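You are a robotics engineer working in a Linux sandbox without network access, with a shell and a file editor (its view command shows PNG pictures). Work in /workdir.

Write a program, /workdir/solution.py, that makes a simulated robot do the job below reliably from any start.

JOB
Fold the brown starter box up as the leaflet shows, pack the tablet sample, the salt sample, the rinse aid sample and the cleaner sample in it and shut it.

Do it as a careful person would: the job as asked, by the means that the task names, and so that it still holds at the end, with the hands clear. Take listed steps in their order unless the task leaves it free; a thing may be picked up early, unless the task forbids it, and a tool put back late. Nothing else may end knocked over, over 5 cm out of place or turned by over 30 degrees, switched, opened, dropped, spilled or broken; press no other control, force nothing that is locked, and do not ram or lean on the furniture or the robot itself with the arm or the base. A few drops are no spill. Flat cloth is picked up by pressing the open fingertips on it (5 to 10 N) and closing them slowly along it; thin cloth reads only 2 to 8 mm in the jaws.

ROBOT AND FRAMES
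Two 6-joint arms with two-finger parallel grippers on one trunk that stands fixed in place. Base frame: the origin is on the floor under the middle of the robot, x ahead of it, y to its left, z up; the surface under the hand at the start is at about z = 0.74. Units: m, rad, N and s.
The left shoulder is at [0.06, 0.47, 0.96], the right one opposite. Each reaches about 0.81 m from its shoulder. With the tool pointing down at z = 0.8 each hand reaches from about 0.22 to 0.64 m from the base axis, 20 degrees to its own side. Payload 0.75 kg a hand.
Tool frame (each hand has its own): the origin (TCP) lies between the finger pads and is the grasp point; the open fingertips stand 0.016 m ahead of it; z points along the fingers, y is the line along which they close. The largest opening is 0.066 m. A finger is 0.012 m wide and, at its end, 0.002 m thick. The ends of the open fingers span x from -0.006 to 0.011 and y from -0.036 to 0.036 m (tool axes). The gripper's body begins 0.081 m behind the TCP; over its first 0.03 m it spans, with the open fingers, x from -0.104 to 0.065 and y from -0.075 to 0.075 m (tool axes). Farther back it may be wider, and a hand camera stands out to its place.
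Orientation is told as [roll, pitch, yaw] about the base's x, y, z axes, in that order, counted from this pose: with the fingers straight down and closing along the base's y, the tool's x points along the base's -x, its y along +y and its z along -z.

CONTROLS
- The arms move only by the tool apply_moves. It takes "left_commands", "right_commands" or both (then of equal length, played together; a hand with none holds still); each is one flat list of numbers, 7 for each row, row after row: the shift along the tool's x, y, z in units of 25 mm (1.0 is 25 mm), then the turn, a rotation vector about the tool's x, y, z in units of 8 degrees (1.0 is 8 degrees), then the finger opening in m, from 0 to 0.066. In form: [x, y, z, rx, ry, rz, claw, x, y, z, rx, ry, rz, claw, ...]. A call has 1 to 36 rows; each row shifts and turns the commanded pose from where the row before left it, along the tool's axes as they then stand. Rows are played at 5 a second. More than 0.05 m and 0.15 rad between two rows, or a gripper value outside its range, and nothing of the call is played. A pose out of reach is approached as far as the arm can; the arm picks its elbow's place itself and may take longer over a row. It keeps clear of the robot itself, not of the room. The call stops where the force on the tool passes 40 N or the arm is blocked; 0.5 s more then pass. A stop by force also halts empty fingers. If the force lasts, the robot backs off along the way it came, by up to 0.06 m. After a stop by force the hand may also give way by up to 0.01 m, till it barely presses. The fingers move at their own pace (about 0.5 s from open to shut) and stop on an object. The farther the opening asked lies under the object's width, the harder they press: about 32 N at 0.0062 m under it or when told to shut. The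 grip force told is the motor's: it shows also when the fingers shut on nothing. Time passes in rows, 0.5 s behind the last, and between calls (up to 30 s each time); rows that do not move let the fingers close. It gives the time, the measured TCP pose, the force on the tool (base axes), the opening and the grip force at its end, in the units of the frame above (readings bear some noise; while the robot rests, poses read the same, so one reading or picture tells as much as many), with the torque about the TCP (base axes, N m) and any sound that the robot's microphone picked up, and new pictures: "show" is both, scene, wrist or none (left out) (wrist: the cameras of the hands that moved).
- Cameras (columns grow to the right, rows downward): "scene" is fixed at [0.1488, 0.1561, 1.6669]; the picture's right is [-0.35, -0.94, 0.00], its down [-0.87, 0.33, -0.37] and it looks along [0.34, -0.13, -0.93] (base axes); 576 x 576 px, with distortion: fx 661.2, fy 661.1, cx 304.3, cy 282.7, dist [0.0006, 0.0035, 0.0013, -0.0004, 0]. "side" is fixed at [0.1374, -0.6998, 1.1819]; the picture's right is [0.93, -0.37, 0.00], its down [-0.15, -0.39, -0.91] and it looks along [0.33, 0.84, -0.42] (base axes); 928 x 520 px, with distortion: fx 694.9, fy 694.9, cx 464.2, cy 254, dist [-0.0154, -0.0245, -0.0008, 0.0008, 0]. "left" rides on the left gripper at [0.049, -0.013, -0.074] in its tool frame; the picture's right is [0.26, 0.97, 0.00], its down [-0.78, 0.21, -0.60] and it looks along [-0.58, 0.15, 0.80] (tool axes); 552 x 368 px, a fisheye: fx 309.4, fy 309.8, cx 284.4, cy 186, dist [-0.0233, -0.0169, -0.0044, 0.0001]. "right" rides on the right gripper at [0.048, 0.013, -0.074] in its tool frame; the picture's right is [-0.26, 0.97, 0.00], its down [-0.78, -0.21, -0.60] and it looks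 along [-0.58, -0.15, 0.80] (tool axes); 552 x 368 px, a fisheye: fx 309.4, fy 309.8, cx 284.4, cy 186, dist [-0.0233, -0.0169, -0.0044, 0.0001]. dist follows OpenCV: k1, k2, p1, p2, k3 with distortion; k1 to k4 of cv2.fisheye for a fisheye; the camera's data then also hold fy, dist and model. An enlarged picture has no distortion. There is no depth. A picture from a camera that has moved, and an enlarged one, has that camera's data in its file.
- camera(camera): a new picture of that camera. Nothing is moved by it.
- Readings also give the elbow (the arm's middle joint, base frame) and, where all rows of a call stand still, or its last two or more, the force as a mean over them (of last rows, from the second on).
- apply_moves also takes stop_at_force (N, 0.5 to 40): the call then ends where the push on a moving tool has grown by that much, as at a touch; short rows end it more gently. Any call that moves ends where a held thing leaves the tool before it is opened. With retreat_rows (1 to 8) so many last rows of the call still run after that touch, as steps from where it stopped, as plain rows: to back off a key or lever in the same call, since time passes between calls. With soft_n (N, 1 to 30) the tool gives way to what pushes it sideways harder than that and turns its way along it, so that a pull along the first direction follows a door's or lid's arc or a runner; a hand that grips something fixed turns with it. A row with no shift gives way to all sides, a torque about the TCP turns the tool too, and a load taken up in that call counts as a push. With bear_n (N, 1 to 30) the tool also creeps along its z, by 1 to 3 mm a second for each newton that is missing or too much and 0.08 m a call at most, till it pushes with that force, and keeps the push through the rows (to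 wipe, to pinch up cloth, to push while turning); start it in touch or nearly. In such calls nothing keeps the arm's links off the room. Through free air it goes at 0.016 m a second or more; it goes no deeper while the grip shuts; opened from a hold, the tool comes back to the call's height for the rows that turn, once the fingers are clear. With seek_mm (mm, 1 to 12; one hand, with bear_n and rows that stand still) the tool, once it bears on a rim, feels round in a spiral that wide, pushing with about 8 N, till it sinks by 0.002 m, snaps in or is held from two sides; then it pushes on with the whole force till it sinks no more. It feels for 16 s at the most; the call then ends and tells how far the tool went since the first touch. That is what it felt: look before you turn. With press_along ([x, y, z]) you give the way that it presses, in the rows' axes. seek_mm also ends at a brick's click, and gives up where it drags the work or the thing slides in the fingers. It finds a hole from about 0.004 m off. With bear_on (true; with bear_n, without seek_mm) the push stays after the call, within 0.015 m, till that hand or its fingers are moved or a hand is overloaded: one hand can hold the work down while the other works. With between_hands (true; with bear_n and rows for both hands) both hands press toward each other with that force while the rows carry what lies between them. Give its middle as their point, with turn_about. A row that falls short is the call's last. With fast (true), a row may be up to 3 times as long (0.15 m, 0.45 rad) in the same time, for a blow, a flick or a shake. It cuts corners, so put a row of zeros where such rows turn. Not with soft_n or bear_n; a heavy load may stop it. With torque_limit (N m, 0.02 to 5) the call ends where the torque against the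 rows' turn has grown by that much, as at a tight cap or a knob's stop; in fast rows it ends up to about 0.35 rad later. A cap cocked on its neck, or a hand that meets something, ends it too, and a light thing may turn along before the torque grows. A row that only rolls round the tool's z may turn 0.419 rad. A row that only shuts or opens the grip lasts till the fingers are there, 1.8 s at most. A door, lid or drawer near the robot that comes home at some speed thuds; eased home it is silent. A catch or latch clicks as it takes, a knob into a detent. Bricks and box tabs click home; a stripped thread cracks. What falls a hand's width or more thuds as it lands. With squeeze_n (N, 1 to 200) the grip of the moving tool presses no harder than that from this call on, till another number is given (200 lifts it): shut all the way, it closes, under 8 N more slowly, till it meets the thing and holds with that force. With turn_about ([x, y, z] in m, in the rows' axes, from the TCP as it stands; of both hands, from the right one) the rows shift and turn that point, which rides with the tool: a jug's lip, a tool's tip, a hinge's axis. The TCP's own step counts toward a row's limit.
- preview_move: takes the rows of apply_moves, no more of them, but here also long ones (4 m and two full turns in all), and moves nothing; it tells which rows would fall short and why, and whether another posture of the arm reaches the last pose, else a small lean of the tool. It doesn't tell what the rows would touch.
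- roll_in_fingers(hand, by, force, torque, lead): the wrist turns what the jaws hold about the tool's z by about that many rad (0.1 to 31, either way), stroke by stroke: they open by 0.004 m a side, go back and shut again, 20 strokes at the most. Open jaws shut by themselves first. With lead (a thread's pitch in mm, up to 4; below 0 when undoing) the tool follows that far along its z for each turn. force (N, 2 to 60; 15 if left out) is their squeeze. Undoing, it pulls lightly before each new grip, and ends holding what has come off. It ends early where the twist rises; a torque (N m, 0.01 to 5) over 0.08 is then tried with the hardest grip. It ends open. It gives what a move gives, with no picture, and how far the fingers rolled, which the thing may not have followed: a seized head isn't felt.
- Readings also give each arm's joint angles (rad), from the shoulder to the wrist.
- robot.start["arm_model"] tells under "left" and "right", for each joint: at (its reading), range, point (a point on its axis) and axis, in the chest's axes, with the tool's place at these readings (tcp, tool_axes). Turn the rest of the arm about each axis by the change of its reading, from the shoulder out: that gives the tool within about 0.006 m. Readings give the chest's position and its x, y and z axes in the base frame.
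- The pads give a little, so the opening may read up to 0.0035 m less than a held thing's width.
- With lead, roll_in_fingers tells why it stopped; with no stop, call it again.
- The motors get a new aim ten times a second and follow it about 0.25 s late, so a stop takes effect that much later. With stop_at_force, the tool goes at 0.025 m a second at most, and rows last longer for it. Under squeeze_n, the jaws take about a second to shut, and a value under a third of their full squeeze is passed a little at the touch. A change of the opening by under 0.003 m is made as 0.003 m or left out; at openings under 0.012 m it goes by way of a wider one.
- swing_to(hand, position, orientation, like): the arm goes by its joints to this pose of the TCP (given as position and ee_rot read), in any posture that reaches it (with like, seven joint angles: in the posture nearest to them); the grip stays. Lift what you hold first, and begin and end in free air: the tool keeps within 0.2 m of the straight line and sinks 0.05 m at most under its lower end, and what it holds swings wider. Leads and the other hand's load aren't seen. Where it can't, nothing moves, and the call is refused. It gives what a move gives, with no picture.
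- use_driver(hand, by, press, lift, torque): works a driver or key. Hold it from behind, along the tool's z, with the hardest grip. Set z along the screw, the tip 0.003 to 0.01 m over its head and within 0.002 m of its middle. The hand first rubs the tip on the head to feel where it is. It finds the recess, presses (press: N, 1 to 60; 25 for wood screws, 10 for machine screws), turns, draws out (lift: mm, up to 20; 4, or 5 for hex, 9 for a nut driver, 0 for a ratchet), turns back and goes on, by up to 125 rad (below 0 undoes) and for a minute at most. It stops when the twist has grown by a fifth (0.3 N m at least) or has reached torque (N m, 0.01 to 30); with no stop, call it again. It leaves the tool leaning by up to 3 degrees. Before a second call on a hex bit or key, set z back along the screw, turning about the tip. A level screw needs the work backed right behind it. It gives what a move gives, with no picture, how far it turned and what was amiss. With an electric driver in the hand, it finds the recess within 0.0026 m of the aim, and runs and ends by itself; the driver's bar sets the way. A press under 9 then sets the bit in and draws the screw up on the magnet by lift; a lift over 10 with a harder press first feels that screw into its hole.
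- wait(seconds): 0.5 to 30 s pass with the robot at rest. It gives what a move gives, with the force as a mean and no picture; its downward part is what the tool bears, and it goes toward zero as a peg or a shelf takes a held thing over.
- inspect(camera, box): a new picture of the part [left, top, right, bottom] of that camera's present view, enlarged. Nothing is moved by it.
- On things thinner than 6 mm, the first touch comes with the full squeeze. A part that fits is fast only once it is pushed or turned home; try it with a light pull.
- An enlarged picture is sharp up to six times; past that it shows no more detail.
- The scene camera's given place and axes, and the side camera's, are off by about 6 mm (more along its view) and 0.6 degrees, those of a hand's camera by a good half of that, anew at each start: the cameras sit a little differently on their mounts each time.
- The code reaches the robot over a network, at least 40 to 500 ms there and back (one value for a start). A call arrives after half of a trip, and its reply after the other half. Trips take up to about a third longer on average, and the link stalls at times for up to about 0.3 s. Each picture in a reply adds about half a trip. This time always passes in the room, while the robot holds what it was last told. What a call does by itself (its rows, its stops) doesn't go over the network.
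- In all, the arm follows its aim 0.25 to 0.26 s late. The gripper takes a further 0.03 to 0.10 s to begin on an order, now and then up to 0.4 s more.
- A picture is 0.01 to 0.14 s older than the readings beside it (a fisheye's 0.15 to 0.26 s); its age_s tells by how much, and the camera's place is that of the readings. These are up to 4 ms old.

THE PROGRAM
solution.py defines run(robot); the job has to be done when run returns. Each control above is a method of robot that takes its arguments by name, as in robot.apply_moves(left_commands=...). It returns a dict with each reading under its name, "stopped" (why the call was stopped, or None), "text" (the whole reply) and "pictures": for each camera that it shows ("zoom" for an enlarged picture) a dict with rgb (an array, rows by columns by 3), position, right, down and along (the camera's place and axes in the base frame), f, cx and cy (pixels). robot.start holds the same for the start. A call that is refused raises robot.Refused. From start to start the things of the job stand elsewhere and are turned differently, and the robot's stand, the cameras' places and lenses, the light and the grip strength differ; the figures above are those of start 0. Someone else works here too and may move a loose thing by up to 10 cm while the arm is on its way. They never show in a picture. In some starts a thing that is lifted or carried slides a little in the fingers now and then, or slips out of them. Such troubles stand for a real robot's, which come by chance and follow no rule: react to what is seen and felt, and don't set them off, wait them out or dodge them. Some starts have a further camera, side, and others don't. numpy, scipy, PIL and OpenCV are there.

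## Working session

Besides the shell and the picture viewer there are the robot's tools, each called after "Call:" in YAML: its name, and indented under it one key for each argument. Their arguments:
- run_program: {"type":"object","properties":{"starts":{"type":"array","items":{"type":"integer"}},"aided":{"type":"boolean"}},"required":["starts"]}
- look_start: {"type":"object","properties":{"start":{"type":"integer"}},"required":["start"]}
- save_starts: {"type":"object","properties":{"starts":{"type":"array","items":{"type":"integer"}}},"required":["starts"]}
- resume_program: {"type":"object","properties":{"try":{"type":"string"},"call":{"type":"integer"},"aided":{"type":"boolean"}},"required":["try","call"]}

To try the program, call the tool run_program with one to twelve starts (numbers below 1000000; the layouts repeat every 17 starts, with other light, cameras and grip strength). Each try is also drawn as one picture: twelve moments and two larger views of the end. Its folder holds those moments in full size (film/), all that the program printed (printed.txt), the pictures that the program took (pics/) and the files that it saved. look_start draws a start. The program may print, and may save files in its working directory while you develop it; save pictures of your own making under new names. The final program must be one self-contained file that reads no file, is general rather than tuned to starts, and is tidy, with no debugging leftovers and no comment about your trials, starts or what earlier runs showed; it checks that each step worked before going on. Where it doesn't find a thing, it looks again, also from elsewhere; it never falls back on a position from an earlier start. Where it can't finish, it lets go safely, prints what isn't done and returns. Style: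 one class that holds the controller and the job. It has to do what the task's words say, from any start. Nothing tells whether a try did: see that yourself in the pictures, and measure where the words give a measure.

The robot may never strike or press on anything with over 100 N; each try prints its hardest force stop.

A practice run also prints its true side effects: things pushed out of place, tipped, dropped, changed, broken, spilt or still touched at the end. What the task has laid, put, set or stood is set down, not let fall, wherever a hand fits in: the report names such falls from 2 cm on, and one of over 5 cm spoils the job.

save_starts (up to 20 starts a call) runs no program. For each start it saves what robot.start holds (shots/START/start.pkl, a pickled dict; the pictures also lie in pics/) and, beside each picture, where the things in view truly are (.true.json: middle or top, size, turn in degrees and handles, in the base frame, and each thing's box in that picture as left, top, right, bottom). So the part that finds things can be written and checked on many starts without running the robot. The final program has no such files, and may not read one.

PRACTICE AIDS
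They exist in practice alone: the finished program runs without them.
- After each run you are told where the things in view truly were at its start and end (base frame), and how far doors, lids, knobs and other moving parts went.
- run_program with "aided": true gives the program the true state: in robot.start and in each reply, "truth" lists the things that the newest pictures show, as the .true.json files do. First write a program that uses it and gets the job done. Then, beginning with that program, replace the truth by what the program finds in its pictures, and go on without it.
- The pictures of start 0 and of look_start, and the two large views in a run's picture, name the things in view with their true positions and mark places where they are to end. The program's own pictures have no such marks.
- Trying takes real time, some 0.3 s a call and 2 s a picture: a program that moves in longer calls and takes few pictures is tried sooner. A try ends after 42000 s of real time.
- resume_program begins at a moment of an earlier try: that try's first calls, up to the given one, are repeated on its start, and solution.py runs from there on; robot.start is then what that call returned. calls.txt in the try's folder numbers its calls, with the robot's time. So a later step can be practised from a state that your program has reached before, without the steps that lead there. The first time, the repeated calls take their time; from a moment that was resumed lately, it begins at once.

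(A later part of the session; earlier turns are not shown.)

```bash
cd /workdir && cat src/40_fold*
```

```text
    # ------------------------------------------------------------------ folding

    def near(self):
        """The sign of the box's x on the side toward the robot."""
        return 1 if np.cos(self.yaw()) < 0 else -1

    def front_hand(self):
        return "left" if self.near() > 0 else "right"

    def lid_hand(self):
        return OTHER[self.front_hand()]

    def angle(self, name):
        return self.estimate[SLOTS[name]][0] / DEG

    def crease(self, name, along):
        """A point on a panel's crease, with the level direction from the panel toward it."""
        _, pivot, axis, _, _ = PANELS[name]
        spot = np.where(np.array(axis) == 0, pivot, along)
        return self.on_box(*spot, CARD / 2), about_z(self.yaw()) @ np.array([-axis[1], axis[0], 0.0]) * -1

    def drag(self, goal, spots):
        """Slide the box to a place (x, y, yaw) with one shut fingertip of each hand."""
        start = self.estimate[SLOTS["box"]].copy()
        change = np.r_[goal[:2] - start[:2], wrap(goal[2] - start[2])]
        press, tools, poses = -UP * 5.0, {}, {hand: [(self.aim[hand], 0.0)] for hand in HANDS}

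        def at(share, spot):
            x, y, yaw = start + change * share
            return np.array([x, y, TABLE]) + about_z(yaw) @ np.array([*spot, CARD + 0.5]) * MM

        for hand, spot in spots.items():
            options, card, arm = [], self.obstacles(), self.arm_points(OTHER[hand], poses[OTHER[hand]][:1])
            for tilt in range(5, 46, 5):
                for roll in range(-90, 91, 45):
                    tool = attitude(self.bearing(hand, at(0.5, spot)), tilt, roll)
                    lacks = self.crowding(hand, self.posture(hand, at(0, spot), tool), 0.0, card, arm)
                    options.append((abs(tilt - 15) / 10 + abs(roll) / 45 + 2 * lacks.sum(), 0,
                                    [(at(share, spot), tool, 0.0, FREE) for share in (0, 1)]))
            _, stops, poses[hand] = self.choose(hand, options)
            point, tools[hand], _, _ = stops[0]
            self.come_down(hand, (point + UP * 0.008, tools[hand], 0.0, FREE))
            self.settle(hand, 1.5 * MM)
            self.play({hand: self.line_track(hand, [(point + UP * 0.002, tools[hand], 0.0, FREE),
                                                    (point, tools[hand], 0.0, press)], 0.003)})
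        # The arms give by some millimetres before the card follows.
        offset = {hand: (self.tip(hand) - at(0, spot)) * [1, 1, 0] + unit(at(1, spot) - at(0, spot))
                  * min(0.008, np.linalg.norm(at(1, spot) - at(0, spot))) for hand, spot in spots.items()}
        count = 2 + int(max(np.linalg.norm(at(1, spot) - at(0, spot)) for spot in spots.values()) / 0.005)
        self.play({hand: [(self.posture(hand, at(share, spot) + offset[hand], tools[hand]), 0.0, press)
                          for share in np.linspace(0, 1, count)[1:]] for hand, spot in spots.items()})
        for _ in range(3):
            miss = {hand: (at(1, spot) + offset[hand] - self.tip(hand)) * [1, 1, 0] for hand, spot in spots.items()}
            if max(np.linalg.norm(value) for value in miss.values()) < 0.003:
                break
            self.play({hand: self.line_track(hand, [(self.tip(hand, 0, self.aim[hand]) + miss[hand], tools[hand], 0.0,
                                                     press)], 0.003) for hand in spots})
        self.play({hand: self.line_track(hand, [(self.tip(hand), tools[hand], 0.0, press)], 0.004) for hand in spots})
        self.estimate[SLOTS["box"]] = start + change
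        for hand in spots:
            self.withdraw(hand)

    def prying_stops(self, hand, hinge, edge, top):
        """The attitudes in which one fingertip can stand on the table at a flat edge and rise with it about a hinge."""
        inward, length, options = unit((hinge - edge) * [1, 1, 0]), np.linalg.norm((hinge - edge)[:2]), []
        for flip in (1, -1):
            for tilt in (22, 16, 10):
                for lean in range(-40, 41, 4):
                    tool = straddling(inward, tilt, lean, flip)
                    foot = np.r_[hinge[:2], TABLE + abs(tool[2] @ [4.8, 0, 0.4]) * MM]
                    options.append((abs(tilt - 16) / 3 + abs(lean) / 12, -flip,
                                    [(foot + self.swept(inward, angle)[0] * length, tool, 0.05, FREE)
                                     for angle in (0, 1, 2, *np.arange(4, top + 1, 2))]))
        return self.rate(hand, options, self.obstacles(self.carried("front")))

    def pry(self, hand, hinge, edge, spots, top, force):
        """Break a crease of the flat card: butt an edge far from it against a fingertip, and lift that by friction."""
        other, inward = OTHER[hand], unit((hinge - edge) * [1, 1, 0])
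        _, finger, stops, poses = self.prying_stops(hand, hinge, edge, top)
        start, tool, width, _ = stops[0]
        shove = unit((self.on_box(*spots[0][1], 0) - start) * [1, 1, 0])
        poses += [(q + 2 * force * self.tip_jacobian(hand, q).T @ shove / STIFFNESS, width) for q, _ in poses]
        self.hold_down(other, spots, poses, 12, (0.0,))
        self.come_down(hand, (start - inward * 0.005 + UP * 0.008, tool, width, FREE), finger)
        self.settle(hand)
        held, press = self.aim[other], self.push[other]

        def both(rows):
            """Each row: the fingertip's place, its push ahead and up, and the holding hand's push against it."""
            self.play({hand: [(self.posture(hand, point, tool, finger, width), width, shove * ahead + UP * up)
                              for point, ahead, up, _ in rows],
                       other: [(held, 0.0, press - shove * against) for _, _, _, against in rows]})

        rows = [(start - inward * 0.004 + UP * height, 0, up, 0) for height, up in ((0.004, 0), (0.001, 0), (0, -2), (0, -5))]
        rows += [(start, force * share, -5, (force + 3.5) * share) for share in (0.2, 0.4, 0.6, 0.8, 1, 1, 1, 1, 1)]
        rows += [(start, force, up, force + 1 - 0.4 * up) for up in (-4, -3, -1.5, 0)]
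        both(rows)
        arc = [(point, force, force * (0.25 - (point - hinge)[2] / ((hinge - point) @ inward)), force)
               for point, _, _, _ in stops[1:]]
        both(arc)
        self.reply = self.robot.wait(seconds=2)
        self.note_step()
        both(arc[::-2][:-3] + [(arc[5][0], force * share, 0, force * share) for share in (0.7, 0.4, 0.1, 0)])
        self.withdraw(hand, -inward * 0.012)
        self.withdraw(other)

    def tilt_box(self, name, along, wall, top):
        """Break a flat panel's crease: hold the panel down, take a side wall in the jaws and tilt the box about that crease."""
        hand, sign = self.front_hand(), 1 if wall.endswith("+") else -1
        hinge, inward = self.crease(name, along)
        grip, options = self.on_panel(wall, sign * 114, -15 if name.startswith("side") else 15), []
        for flip in (1, -1):
            for lean in range(-44, 45, 4):
                tool = straddling(self.crease(wall, 0)[1], 90 - self.angle(wall), lean, flip)
                stops = []
                for angle in np.linspace(0, top, 13):
                    swing = turn(np.cross(inward, UP) * angle * DEG)
                    stops.append((hinge + swing @ (grip - hinge) + UP * angle / top * 0.004, swing @ tool, 0.0, FREE))
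                options.append((abs(lean) / 12, 0, stops))
        _, stops, poses = self.choose(hand, options, self.obstacles([wall]))
        spot = self.in_box(hinge - inward * 0.008)[:2]
        self.hold_down(OTHER[hand], [(0, spot)], poses, 12, (0.0,))
        point, tool, _, _ = stops[0]
        self.come_down(hand, (point - tool[:, 2] * 0.035, tool, 0.036, FREE))
        self.settle(hand)
        self.glide(hand, point)
        self.set_width(hand, 0.0, squeeze_n=200)
        self.doubtful = [wall, *self.carried(name)]
        self.trace(hand, stops[2::2], most=1.0)
        self.reply = self.robot.wait(seconds=2)
        self.note_step()
        self.play({hand: self.line_track(hand, stops[-2:4:-1])})
        self.withdraw(OTHER[hand])
        self.play({hand: self.line_track(hand, stops[4::-1])})
        self.set_width(hand, 0.03)
        self.estimate[SLOTS[name]] = 0.6 * (top - 14) * DEG
        self.withdraw(hand, -tool[:, 2] * 0.035)

    @staticmethod
    def swept(inward, angle):
        """Along a panel that is folded by an angle, and the way that it moves on."""
        c, s = np.cos(angle * DEG), np.sin(angle * DEG)
        return UP * s - inward * c, UP * c + inward * s

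    def lifting_stops(self, hinge, inward, edge, tool, width):
        """Stops at which the flat of the outer finger takes a raised edge along till its panel is steep."""
        reach = edge - hinge
        length, first = np.linalg.norm(reach), np.arctan2(reach[2], -reach @ inward) / DEG
        down = unit(tool[:, 2] - np.cross(inward, UP) * (np.cross(inward, UP) @ tool[:, 2]))
        below = min(0.013, (edge[2] - TABLE - 0.002 - abs(tool[2] @ [0.0048, 0, 0.0004])) / -down[2])
        stops = [(edge + down * below - inward * 0.013, tool, width, FREE)]
        for angle in (first, *np.arange(first + 12, 65, 18), max(72, first + 5)):
            outward, forward = self.swept(inward, angle)
            bite = np.interp(angle, (20, 60), (4.5, 1.0))
            stops.append((hinge + outward * length + down * below, tool, width, forward * (angle > first) * 1.5 - outward * bite))
        return stops

    def fold_over(self, hand, name, along, edge, peak, spots, dwell=8.0, width=0.03):
        """Lift a cracked panel by its edge and press it far over, for it to stand up when it has sprung back."""
        hinge, inward = self.crease(name, along)
        radius, options = np.linalg.norm(edge - hinge) - 0.012, []
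        for flip in (1, -1):
            for tilt in (28, 22, 16, 10):
                for lean in range(-40, 41, 4):
                    stops = self.lifting_stops(hinge, inward, edge, straddling(inward, tilt, lean, flip), width)
                    for angle in (*np.arange(95, peak - 5, 22), peak, peak):
                        outward, forward = self.swept(inward, angle)
                        stops.append((hinge + outward * radius - forward * 0.003,
                                      straddling(inward, min(tilt, 15), lean, flip), width, forward * (0.04 + angle / 2000) / radius))
                    options.append(((28 - tilt) / 3 + abs(lean) / 12, -flip, stops))
        finger, stops, poses = self.choose(hand, options, self.obstacles(self.carried(name)))
        self.hold_down(OTHER[hand], spots, poses)
        self.come_down(hand, stops[0], finger)
        self.settle(hand)
        self.doubtful = self.carried(name)
        self.glide(hand, *stops[1], 0.003, finger)
        self.trace(hand, stops[2:], finger, 0.004)
        self.reply = self.robot.wait(seconds=dwell)
        self.estimate[SLOTS[name]] = 0.58 * peak * DEG
        self.withdraw(hand, UP * 0.025 - inward * 0.02)
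        self.withdraw(OTHER[hand])

    def carried(self, name):
        """A panel and all that hang on it."""
        return [name] + [other for child in FOLDS if PANELS[child][0] == name for other in self.carried(child)]

    def on_panel(self, name, x, y):
        shift, axes = self.panel_frames()[name]
        return shift + axes @ [x * MM, y * MM, 0]

    def fold_ear(self, hand, name, spots, peak=135, dwell=4.0):
        """Turn an ear far round into the box. It is pushed low down, lest its side wall give way instead."""
        sign, end = (1 if name.endswith("+") else -1), (-1 if name.startswith("ear") else 1)
        shift, axes = self.panel_frames()[PANELS[name][0]]
        outward, along = about_z(self.yaw()) @ [sign, 0, 0], about_z(self.yaw()) @ [0, end, 0]
        first, options = self.angle(name), []

        def stop(angle, way, flip, width, force):
            c, s = np.cos(angle * DEG), np.sin(angle * DEG)
            forward = axes @ [0, -end * s, c]
            point = shift + axes @ np.array([sign * 100, end * (68 + 44 * c), 44 * s]) * MM - forward * 0.002
            point[2] = TABLE + np.interp(angle, (first, peak), (19, 10)) * MM
            y = unit(np.cross(way, np.cross(UP, forward))) * flip
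            return point, np.stack([np.cross(y, way), y, way], 1), width, forward * force

        for out in (6, 10, 14):
            for lean in (15, 20, 25, 30, 35):
                way = unit(-UP - outward * np.tan(out * DEG) - along * np.tan(lean * DEG))
                for flip in (1, -1):
                    stops = [stop(first - 16, way, flip, 0.04, 0), stop(first, way, flip, 0.025, 0.3)]
                    stops += [stop(angle, way, flip, 0.016, 0.8) for angle in (*np.linspace(first, peak, 7)[1:], peak)]
                    finger = -1 if stops[1][1][:, 1] @ outward < 0 else 1
                    options.append((abs(out - 10) / 3 + abs(lean - 25) / 5, finger, stops))
        finger, stops, poses = self.choose(hand, options, self.obstacles([name, PANELS[name][0]]))
        self.hold_down(OTHER[hand], spots, poses)
        self.doubtful = self.carried(PANELS[name][0])
        self.come_down(hand, stops[0], finger)
        self.trace(hand, stops[1:], finger, most=3.0)
        self.estimate[SLOTS[name]] = 0.58 * peak * DEG
        self.reply = self.robot.wait(seconds=dwell)
        self.glide(hand, *stops[-4][:2], width=0.02, finger=finger)
        self.withdraw(hand, -stops[-4][1][:, 2] * 0.04)
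        self.withdraw(OTHER[hand])

    def roll_front(self, spots):
        """Roll the wall top and the inner wall over the ears, and squeeze the tabs into their slots.

        The back of the inner finger does the rolling. It lets the front wall lean out a little, so that the wall top
        slides over the ears and draws the sides upright."""
        hand, inward = self.front_hand(), self.crease("front", 0)[1]
        _, y, z = self.in_box(self.on_panel("inner", 0, -165.5))
        way = [(y - 20, z - 12, 28, 48, 0, 0), (-98, 74, 28, 48, 1, 0), (-78, 77, 28, 48, 1.5, 0), (-62, 78, 28, 48, 2, 0),
               (-49, 72, 28, 52, 2, -1), (-41, 62, 25, 56, 1.5, -2), (-38, 51, 20, 58, 0.5, -2.5), (-39, 43, 15, 58, 0.5, -3),
               (-39, 35, 10, 50, 0, -3), (-39, 27, 3, 39, 0, -3), (-40, 19, -5, 37, 0, -2), (-42, 13, -12, 37, 0, -1)]
        options = [(abs(lean) / 12, flip,
                    [(self.on_box(0, y, z), straddling(inward, tilt, lean, flip), width * MM, inward * on + UP * up)
                     for y, z, tilt, width, on, up in way]) for flip in (1, -1) for lean in range(-18, 19, 6)]
        finger, stops, poses = self.choose(hand, options, self.obstacles(self.carried("front")))

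        def clamping(tilt):
            tool = turn(np.cross(inward, UP) * (tilt + 12) * DEG) @ stops[-1][1]
            along = np.cross(inward, UP)
            return self.on_box(0, -73, 47) + unit(tool[:, 2] - along * (along @ tool[:, 2])) * 0.032, tool

        poses.append((self.posture(hand, *clamping(-28), -finger, 0.012), 0.012))
        self.hold_down(OTHER[hand], spots, poses)
        self.doubtful = ["side+", "side-", "ear+", "ear-", *self.carried("front")]
        self.come_down(hand, stops[0], finger)
        self.play({hand: [(self.aim[hand], stops[0][2], FREE)]}, squeeze_n=200)
        clicks = self.clicks
        self.trace(hand, stops[1:], finger)
        for tilt, order in ((-12, 0.03), (-12, 0.025), (-12, 0), (-16, 0), (-20, 0), (-24, 0), (-28, 0), (-12, 0), (0, 0),
                            (-12, 0), (-20, 0), (-28, 0)):
            goal = self.posture(hand, *clamping(tilt), -finger, max(order, self.reply[hand + "_width"]))
            self.play({hand: [(q, order, FREE) for q in np.linspace(self.aim[hand], goal, 4)[[1, 2, 3, 3]]]})
            self.note_clamp(hand, tilt)
            if self.clicks >= clicks + 2:
                break
        self.set_width(hand, 0.035)
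        self.glide(hand, self.on_box(0, -68, 30), clamping(0)[1])
        for name in self.doubtful:
            self.estimate[SLOTS[name]] = 90 * DEG
        self.withdraw(hand)
        self.withdraw(OTHER[hand])

    def note_clamp(self, hand, tilt):
        pass

    # ------------------------------------------------------------------ the lid

    def hold_tray(self):
        """Take a side wall between the jaws, with the hand leaning out of the lid's way."""
        hand, options = self.front_hand(), []
        for name in ("side+", "side-"):
            hinge, inward = self.crease(name, -18)
            for flip in (1, -1):
                for lean in range(-46, 47, 4):
                    tool = straddling(inward, 0, lean, flip)
                    toward_lid = tool[:, 2] @ about_z(self.yaw())[:, 1]
                    if toward_lid > 0.3:
                        options.append((abs(toward_lid - 0.55) * 40, 0, [(hinge + UP * 0.029, tool, 0.03, FREE)]))
        _, stops, poses = self.choose(hand, options, self.obstacles(["side+", "side-"]))
        point, tool, width, _ = stops[0]
        self.come_down(hand, (point + UP * 0.03, tool, width, FREE))
        self.settle(hand)
        self.glide(hand, point)
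        self.set_width(hand, 0.0, squeeze_n=200)
        self.glide(hand, point, push=-UP * 9)
        return poses

    def raise_back(self, top):
        """Lift the lid by a wing, which turns between the pads, till the back wall's crease has given way."""
        hand, options, kept = self.lid_hand(), [], self.estimate.copy()
        arm = self.arm_points(OTHER[hand], self.hold_tray())
        self.doubtful = ["rear+", "rear-", *self.carried("back")]
        for name, sign in (("wing+", 1), ("wing-", -1)):
            path, self.estimate = [], kept.copy()
            for angle in np.linspace(self.angle("back"), top, 8):
                self.estimate[SLOTS["back"]], self.estimate[SLOTS["lid"]] = angle * DEG, 0.2 * angle * DEG
                axes = self.panel_frames()[name][1]
                path.append((self.on_panel(name, sign * 103, 170), axes[:, 0] * -sign, axes[:, 1], axes[:, 2], angle))
            for flip in (1, -1):
                for slip in (0.8, 0.9, 1.0):
                    stops = []
                    for point, root, along, normal, angle in path:
                        lean = (10 + slip * angle) * DEG
                        way = root * np.cos(lean) - along * np.sin(lean)
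                        stops.append((point, np.stack([np.cross(normal * flip, way), normal * flip, way], 1), 0.0, along * 1.0))
                    options.append((abs(slip - 0.8) * 10, 0, stops))
        self.estimate = kept
        _, stops, _ = self.choose(hand, options, None, arm)
        point, tool, _, _ = stops[0]
        self.come_down(hand, (point - tool[:, 2] * 0.03, tool, 0.04, FREE))
        self.settle(hand)
        self.glide(hand, point)
        self.set_width(hand, 0.0, squeeze_n=8)
        self.trace(hand, stops[1:], most=2.0)
        self.reply = self.robot.wait(seconds=4)
        self.trace(hand, [(point, tool, width, FREE) for point, tool, width, _ in stops[-2:-4:-1]], most=1.0)
        self.set_width(hand, 0.04)
        self.withdraw(hand, -stops[-3][1][:, 2] * 0.04)
        self.estimate[SLOTS["back"]] = 0.5 * top * DEG
        self.set_width(OTHER[hand], 0.02)
        self.withdraw(OTHER[hand])

    def on_lid(self, angle, radius, height):
        """A point (mm) beside the lid, when the back wall is upright and the lid folded by an angle; and the way it shuts."""
        hinge, inward = self.crease("back", 0)
        outward, forward = self.swept(inward, 90 + angle)
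        return hinge + UP * 0.045 + (outward * radius - forward * height) * MM, forward

    def lowering_stops(self):
        """One finger pushes the back wall up and the lid far over; the other finger ends behind the back wall."""
        hinge, inward = self.crease("back", 0)
        reach = self.on_panel("lid", 0, 249.5) - hinge
        first = np.arctan2(reach[2], -reach @ inward) / DEG
        options = []
        for flip in (1, -1):
            for lean in range(-24, 25, 6):
                tool = straddling(inward, 48, lean, flip)
                ramp = (inward * np.sin(20 * DEG) - UP * np.cos(20 * DEG)) * 0.028 - inward * 0.003
                stops = [(hinge + reach + ramp - inward * back, tool, 0.02, FREE) for back in (0.025, 0.005)]
                for angle in np.linspace(first, 66, 4)[1:]:
                    outward, forward = self.swept(inward, angle)
                    stops.append((hinge + outward * 0.177 + ramp, tool, 0.02, forward * 0.4 - outward * 0.5))
                outward, forward = self.swept(inward, 82)
                stops.append((hinge + outward * 0.14 - forward * 0.003, tool, 0.03, forward * 0.5))
                for angle, radius in ((10, 82), (22, 64), (35, 54), (47, 48), (57, 48), (64, 48), (64, 48)):
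                    point, forward = self.on_lid(angle, radius, 2.5)
                    stops.append((point, straddling(inward, 44, lean, flip), 0.057, forward * 70 / radius))
                options.append((abs(lean) / 8, flip, stops))
        return self.choose(self.lid_hand(), options)

    def tucking_stops(self, arm):
        """From the top of the front wall round the flap; then one finger on the lid and one bending the flap in."""
        inward = self.crease("front", 0)[1]
        round_flap = [(-67, 48, 55, 0), (-72, 54, 55, 0), (-100, 62, 50, 0), (-95, 125, 35, 0), (-40, 150, 15, 40)]
        tuck = [(48, 25, 66, 0), (62, 25, 66, 0), (67, 25, 66, 0), (67, 32, 50, 0.6), (67, 40, 38, 1.4), (72, 40, 38, 1.4),
                (77.5, 40, 38, 1.4), (78.5, 28, 46, 0), (80, 15, 60, 0), (85, 12, 62, 0), (90, 10, 62, 0)]
        options = []
        for flip in (1, -1):
            for lean in range(-24, 25, 6):
                stops = [(self.on_box(0, y, z), straddling(inward, tilt, lean, flip), width * MM, FREE)
                         for y, z, tilt, width in round_flap]
                for angle, tilt, width, squeeze in tuck:
                    point, forward = self.on_lid(angle, 98, 2)
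                    stops.append((point, straddling(inward, tilt - 90 + max(angle, 67), lean, flip), width * MM,
                                  forward * 0.6 * (angle > 62) + inward * squeeze))
                options.append((abs(lean) / 6, flip, stops))
        return self.choose(self.front_hand(), options, None, arm)

    def shut_lid(self):
        """Fold the lid down, tuck the springy flap in behind the front wall, and press the lid home."""
        front, rear, inward = self.front_hand(), self.lid_hand(), self.crease("front", 0)[1]
        pusher, lowering, poses = self.lowering_stops()
        finger, stops, _ = self.tucking_stops(self.arm_points(rear, poses[-1:]))
        point, tool, _, _ = stops[0]
        self.come_down(front, (point + UP * 0.008, tool, 0.0, FREE))
        self.settle(front)
        self.play({front: self.line_track(front, [(point + UP * 0.001, tool, 0.0, FREE), (point, tool, 0.0, -UP * 2),
                                                  (point, tool, 0.0, -UP * 5)], 0.003)})
        self.doubtful = ["rear+", "rear-", *self.carried("back")]
        self.come_down(rear, lowering[0], pusher)
        self.trace(rear, lowering[1:], pusher, most=2.0)
        self.play({front: self.line_track(front, stops[:2], 0.002, finger)})
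        self.note_step()
        self.play({front: self.line_track(front, stops[2:6], 0.012, finger)})
        self.settle(front)
        self.note_step()
        self.note_lid()
        self.trace(front, stops[6:], finger, 0.004, most=2.5)
        self.estimate[SLOTS["back"]] = self.estimate[SLOTS["lid"]] = self.estimate[SLOTS["flap"]] = 90 * DEG
        self.reply = self.robot.wait(seconds=8)
        self.withdraw(rear, UP * 0.01 + inward * 0.015)
        self.withdraw(front)

    def note_step(self):
        pass

    def note_lid(self):
        pass
```

```bash
cd /workdir && cat src/60_job* src/50_pack*
```

```text
    # ------------------------------------------------------------------ the job

    def check(self):
        """See from above and from both hands where the box lies now and how its doubtful panels stand."""
        card = self.footprint()
        middle = (card.min(0) + card.max(0)) / 2
        views = [self.look("scene", middle, 2 * np.linalg.norm(card - middle, axis=1).max() + 0.06)]
        frames = self.panel_frames()
        centres = [frames[name][0] + frames[name][1] @ self.grids[name].mean(0) for name in self.doubtful]
        for hand in HANDS if centres else ():
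            views.append(self.glance(hand, (np.mean(centres, 0) + self.on_box(0, 0, 0) * 0.4) / 1.4))
        self.fit_box(views, self.doubtful)
        self.doubtful = []

    def fit_box(self, views, names):
        pass

    def attempt(self, what):
        """How often something has been tried before; it counts as tried once more."""
        self.tries[what] += 1
        return self.tries[what] - 1

    def persist(self, what, done, act, *details, moves=9):
        """Make one move after another, with a look after each, till the step is seen to be done."""
        for _ in range(moves):
            if done():
                return
            try:
                act(*details)
            except (Setback, self.robot.Refused) as setback:
                print(f"{what}: {setback}")
                self.back_off()
            self.check()
        if not done():
            raise Unfinished(what)

    def bring(self, x, y, front_room, lid_room):
        """Slide the box square to the robot and near x, y (y toward its front), keeping some room beyond both ends.

        Tells whether it had to be moved."""
        side, place = self.near(), self.estimate[SLOTS["box"]]
        beside = side * self.clutter[np.abs(self.clutter[:, 0] - x) < 0.14, 1]
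        low, high = beside[beside < -0.1].max(initial=-1) + lid_room, beside[beside > 0.1].min(initial=1) - front_room
        low, high = min(low, (low + high) / 2), max(high, (low + high) / 2)
        goal = np.array([x, side * np.clip(y, low, high), np.pi * (side > 0)])
        if (abs(place[0] - x) < 0.012 and abs(place[1] - goal[1]) < 0.025 and abs(wrap(place[2] - goal[2])) < 5 * DEG
                and low - 0.01 < side * place[1] < high + 0.01):
            return False
        self.drag(goal, {self.front_hand(): (0, -90 if self.angle("front") < 5 else 10), self.lid_hand(): (0, 175)})
        return True

    def pry_side(self, name):
        """Break the first side's crease by lifting the opposite side's edge, with the hand that reaches it best."""
        sign, plans = (1 if name.endswith("+") else -1), []
        for hand, end in ((self.front_hand(), -1), (self.lid_hand(), 1)):
            hinge, edge = self.on_box(sign * 91.5, end * 45, 0), self.on_box(-sign * 136.5, end * 45, 0)
            plans.append((self.prying_stops(hand, hinge, edge, 38)[0], hand, hinge, edge, [(0, (sign * 97, -end * 5))]))
        self.doubtful = self.carried("side+") + self.carried("side-")
        self.pry(*min(plans, key=lambda plan: plan[0])[1:], 38, 3.0 + 0.7 * (self.attempt(("pry", name)) % 3))
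        self.estimate[SLOTS[name]] = 13 * DEG

    def raise_side(self, name, x):
        sign, opposite = (1, "side-") if name.endswith("+") else (-1, "side+")
        if self.bring(x, 0.035, 0.22, 0.3):
            return
        if self.angle(name) < 9:
            return self.tilt_box(name, 35, opposite, 38) if self.angle(opposite) > 60 else self.pry_side(name)
        spots = [(abs(y + 10) / 8 + abs(x - 30) / 30, (-sign * x, y)) for x in (0, 25) for y in (-20, 0, 20, 40)]
        self.fold_over(self.front_hand(), name, -35, self.on_panel(name, sign * 136.5, -35),
                       min(160 + 6 * self.attempt(("fold", name)), 175), spots)

    def turn_ear(self, name, x):
        hand, end = (self.front_hand(), -1) if name.startswith("ear") else (self.lid_hand(), 1)
        if not self.bring(x, 0.01, 0.22, 0.3):
            spots = [(abs(y) / 20 + abs(x) / 30, (x, -end * y)) for x in (-25, 0, 25) for y in (0, 20, 40)]
            self.fold_ear(hand, name, spots, min(135 + 8 * self.attempt(("fold", name)), 155))

    def close_front(self):
        hand = self.front_hand()
        if self.angle("front") < 30 and self.bring(0.395, 0.01, 0.22, 0.3):
            return
        if self.on_panel("inner", 0, -165.5)[2] < TABLE + 0.0095:
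            self.doubtful = self.carried("front")
            self.pry(hand, self.on_box(0, -71.5, 0), self.on_box(0, -165.5, 0),
                     [(abs(y - 10) / 8, (0, y)) for y in range(0, 41, 10)], 34, 5.0 + self.attempt(("pry", "front")) % 3)
            self.estimate[SLOTS["front"]] = 8 * DEG
        elif self.angle("front") < 30:
            self.fold_over(hand, "front", 0, self.on_panel("inner", 0, -165.5), 100,
                           [(abs(y + 10) / 8, (0, y)) for y in range(-10, 31, 10)], 4)
        else:
            self.roll_front([(abs(y - 40) / 8 + abs(x) / 10, (x, y)) for x in (-15, 0, 15) for y in (40, 50, 58)])

    def raise_wing(self, name, x):
        sign, hand = (1 if name.endswith("+") else -1), self.lid_hand()
        if self.bring(x, 0.07, 0.095, 0.335):
            return
        if self.angle(name) < 9:
            return self.tilt_box(name, 190, "side-" if sign > 0 else "side+", 42)
        spots = [(abs(x - 20) / 10 + abs(y - 170) / 15, (-sign * x, y)) for x in (-20, 0, 25, 50) for y in range(130, 176, 15)]
        self.fold_over(hand, name, 196, self.on_panel(name, sign * 124.5, 196),
                       min(163 + 8 * self.attempt(("fold", name)), 180), spots)

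    def raise_flap(self):
        """The flap is left short of square: its spring against the front wall is what holds the lid shut."""
        hand = self.lid_hand()
        if self.bring(0.385, 0.055, 0.095, 0.335):
            return
        if self.angle("flap") < 9:
            return self.tilt_box("flap", 0, "side+" if self.near() < 0 else "side-", 40)
        spots = [(abs(x) / 10 + abs(y - 180) / 15, (x, y)) for x in (-25, 0, 25) for y in range(130, 176, 15)]
        self.fold_over(hand, "flap", 0, self.on_panel("flap", 0, 286), 115 + 8 * self.attempt(("fold", "flap")), spots, 4)

    def pack_sample(self, name):
        try:
            if name in self.samples:
                self.pack(name)
        except (Setback, self.robot.Refused) as setback:
            print(f"packing the {name} sample: {setback}")
            self.back_off()
        self.find_sample(name)

    def close_lid(self):
        if self.angle("back") < 22:
            self.raise_back(70)
        else:
            self.shut_lid()

    def survey_table(self):
        for name in SAMPLES:
            self.find_sample(name)
        self.map_clutter(self.look("scene"))

    def fold_tray(self):
        near, far = ("+", "-")[::self.near()]
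        for name, x in (("side" + near, 0.4), ("side" + far, 0.355)):
            self.persist("raising the side walls", lambda: self.angle(name) > 85, self.raise_side, name, x)
        for name, x in (("ear" + far, 0.355), ("rear" + far, 0.355), ("ear" + near, 0.395), ("rear" + near, 0.395)):
            self.persist("turning the ears in", lambda: self.angle(name) > 62, self.turn_ear, name, x)
        self.persist("rolling the front wall over",
                     lambda: self.angle("front") > 80 and self.angle("top") + self.angle("inner") > 170, self.close_front)

    def fold_lid(self):
        near, far = ("+", "-")[::self.near()]
        for name, x in (("wing" + near, 0.4), ("wing" + far, 0.365)):
            self.persist("raising the lid's wings", lambda: self.angle(name) > 89, self.raise_wing, name, x)
        self.persist("raising the lid's flap", lambda: self.angle("flap") > 50, self.raise_flap)

    def fill(self):
        self.survey_table()
        for name in list(SAMPLES) * 2:
            self.find_sample(name)
            self.persist(f"packing the {name} sample", lambda: self.is_packed(name), self.pack_sample, name)

    def shut(self):
        self.persist("shutting the lid", lambda: self.angle("back") + self.angle("lid") > 172, self.close_lid, moves=5)

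    def work(self):
        self.calibrate()
        self.survey_table()
        self.fold_tray()
        self.fold_lid()
        self.fill()
        self.shut()

    # ------------------------------------------------------------------ packing

    def obstacles(self, skip=()):
        """Points on the card, on the samples and on all else that stands about, but for the named."""
        points = [self.card_points(skip), self.clutter]
        for name, (place, size) in self.samples.items():
            if name not in skip:
                corners = self.block(place, size)[1::2]
                points += [np.linspace(a, b, 8) for a in corners for b in corners]
        return np.vstack(points)

    def find_sample(self, name):
        """Look for a sample from above, and failing that with the hands' cameras; tells whether it was found."""
        def views():
            if name in self.samples:
                yield self.look("scene", np.r_[self.samples[name][0][:2], TABLE], 0.34)
            yield self.look("scene")
            for y in (0.15, -0.15, 0.0, 0.3, -0.3):
                for x in (0.6, 0.42):
                    yield self.glance("left" if y >= 0 else "right", np.array([x, y, TABLE]))

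        for view in views():
            quality, place, size = self.spot_sample(view, name)
            if quality > 0.72:
                self.samples[name] = place, size
                return True
        self.samples.pop(name, None)
        return False

    def glance(self, hand, point, distance=0.29, veer=0):
        """A view of a point from a hand's camera, above all that stands up."""
        top = self.card_points()[:, 2].max(initial=TABLE + 0.05) + 0.045
        for tilt in range(20, 61, 5):
            tool = attitude(self.bearing(hand, point) + veer, tilt)
            sight = tool @ [-np.sin(17 * DEG), 0, np.cos(17 * DEG)]
            tip = point - sight * distance + tool @ (FINGERTIP - self.mount[hand][0])
            q = self.posture(hand, tip - sight * max(0, top - tip[2]) / -sight[2], tool)
            if self.in_range(q) and q[2] > 0.65:
                break
        self.set_width(hand, OPEN)
        self.swing(hand, q)
        self.reply = self.robot.wait(seconds=0.5)
        view = self.look(hand)
        self.park(hand)
        return view

    def is_packed(self, name):
        """Whether a sample was last seen on the box's floor, clear of where the wings and the flap come down."""
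        if name not in self.samples:
            return False
        corners = np.array([self.in_box(corner) for corner in self.block(*self.samples[name])])
        return bool(np.all(np.abs(corners[:, :2] - [0, 1]) < [79, 58]))

    def carrying_stops(self, name, hand):
        """Ways to take a sample by its long sides and lay it in its berth; the hand leans along it to reach farther."""
        (place, size), (x, y, bearing) = self.samples[name], SAMPLES[name][2]
        start, end = np.r_[place[:2], TABLE + self.floor_at(place)], self.on_box(x, y, CARD)
        grip, options = size[1] * MM, []
        gap = min(grip + 0.024, OPEN) if self.floor_at(place) == 0 else grip + 0.012
        for heading in np.arange(-2, 3) * 180 + place[2] / DEG:
            for last in np.arange(-3, 4) * 180 + self.yaw() / DEG + bearing:
                if abs(heading - self.bearing(hand, start)) > 135 or abs(last - self.bearing(hand, end)) > 135:
                    continue
                for tilt in range(-10, 36, 5):
                    for lean in (-10, -5, 0, 5, 10):
                        for ease in {0, lean}:
                            rise = UP * (0.004 + abs(np.sin(lean * DEG)) * grip / 2)
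                            first, final = attitude(heading, tilt) @ about_x(lean * DEG), attitude(last, tilt) @ about_x(ease * DEG)
                            options.append((abs(tilt - 5) / 5 + abs(lean) / 2 + abs(ease) / 4 + abs(last - heading) / 60, 0,
                                            [(start + rise, first, gap, FREE), (end + rise, final, grip + 0.01, FREE)]))
        return self.rate(hand, options, self.obstacles([name]))

    def pull_sample(self, name, hand):
        """Draw a sample nearer with two fingertips on its top, turning it to point toward the shoulder."""
        place, size = self.samples[name]
        top = np.r_[place[:2], TABLE + (size[2] + 2) * MM]
        bearing, others = self.bearing(hand, top), cKDTree(np.vstack([self.obstacles([name]), self.footprint()])[:, :2])
        swing = np.clip(wrap(2 * (bearing * DEG - place[2])) / 2 / DEG, -50, 50)
        options = []
        for veer in range(-45, 46, 15):
            way = about_z((bearing + veer) * DEG)[:, 0]
            for length in (0.015, 0.03, 0.045, 0.06, 0.075):
                lack = max(0, 0.048 - others.query(np.linspace(top - way * 0.01, top - way * length, 5)[:, :2])[0].min())
                far = max(0, np.linalg.norm((top - way * length - SHOULDER[hand])[:2]) - 0.61)
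                for tilt in (25, 35, 45):
                    across = abs(np.sin((bearing - swing / 2) * DEG - place[2]))
                    width = min((size[1] - 12) / max(np.sqrt(1 - across ** 2), 0.1), (size[0] - 14) / max(across, 0.1)) * MM
                    options.append((lack * 3000 + far * 300 + tilt / 10, 0,
                                    [(top - way * length * share, attitude(bearing + swing * (share - 0.5), tilt), width, FREE)
                                     for share in (0, 1)]))
        _, ((point, tool, width, _), (goal, turned, _, _)), _ = self.choose(hand, options, self.obstacles([name]))
        self.come_down(hand, (point + UP * 0.01, tool, width, FREE))
        self.settle(hand, 1.5 * MM)
        self.play({hand: self.line_track(hand, [(point + UP * 0.002, tool, width, FREE), (point, tool, width, -UP * 3),
                                                (goal, turned, width, -UP * 3)], 0.003)})
        self.withdraw(hand)

    def footprint(self):
        return np.vstack([shift + self.grids[name] @ axes.T for name, (shift, axes) in self.panel_frames().items()])

    def holds(self, hand, size):
        return -5 * MM < self.reply[hand + "_width"] - size[1] * MM < 6 * MM

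    def pack(self, name):
        """Lay a sample in its berth, or bring it within better reach."""
        plans = {hand: self.carrying_stops(name, hand) for hand in HANDS}
        hand = min(HANDS, key=lambda hand: plans[hand][0])
        if plans[hand][0] > 22:
            place = np.r_[self.samples[name][0][:2], TABLE]
            return self.pull_sample(name, min(HANDS, key=lambda hand: np.linalg.norm(place - SHOULDER[hand])))
        (point, tool, gap, _), (end, final, loose, _) = plans[hand][2]
        place, size = self.samples[name]
        self.come_down(hand, (point + UP * 0.012 - tool[:, 2] * 0.035, tool, gap, FREE))
        self.settle(hand, 1.5 * MM)
        self.reply = self.robot.wait(seconds=0.5)
        quality, seen, _ = self.spot_sample(self.look(hand), name, place)
        self.note_seen(name, quality, seen)
        if quality < 0.6 or np.linalg.norm(seen[:2] - place[:2]) > 0.015 or abs(wrap(2 * (seen[2] - place[2]))) > 24 * DEG:
            raise Setback(f"the {name} sample is no longer where it was")
        point = point + np.r_[seen[:2] - place[:2], 0]
        self.play({hand: self.line_track(hand, [(point + UP * 0.02, tool, gap, FREE), (point, tool, gap, FREE)], 0.006)})
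        self.settle(hand, 1.5 * MM, 2)
        self.set_width(hand, 0.0, squeeze_n=7)
        self.reply = self.robot.wait(seconds=0.5)
        if not self.holds(hand, size):
            raise Setback(f"the {name} sample was missed")
        inside = np.clip(self.in_box(point)[:2], (-140, -120), (140, 290))
        outside = self.on_box(*inside, 0) * [1, 1, 0] + UP * point[2]
        way = [(point + UP * 0.026, tool), (outside + UP * 0.026, tool), (outside + UP * 0.054, tool), (end + UP * 0.051, final)]
        self.play({hand: self.line_track(hand, [(spot, axes, 0.0, FREE) for spot, axes in way], 0.012)}, True)
        self.glide(hand, end + UP * 0.025, step=0.008, carrying=True)
        self.settle(hand, 2 * MM, 2)
        self.play({hand: self.line_track(hand, [(end + UP * 0.003, final, 0.0, FREE), (end, final, 0.0, -UP * 1.5)], 0.004)})
        self.set_width(hand, loose)
        self.samples[name] = np.r_[end[:2], np.arctan2(final[1, 1], final[0, 1]) + np.pi / 2], size
        self.withdraw(hand, -final[:, 2] * 0.02)

    def note_seen(self, name, quality, seen):
        pass
```

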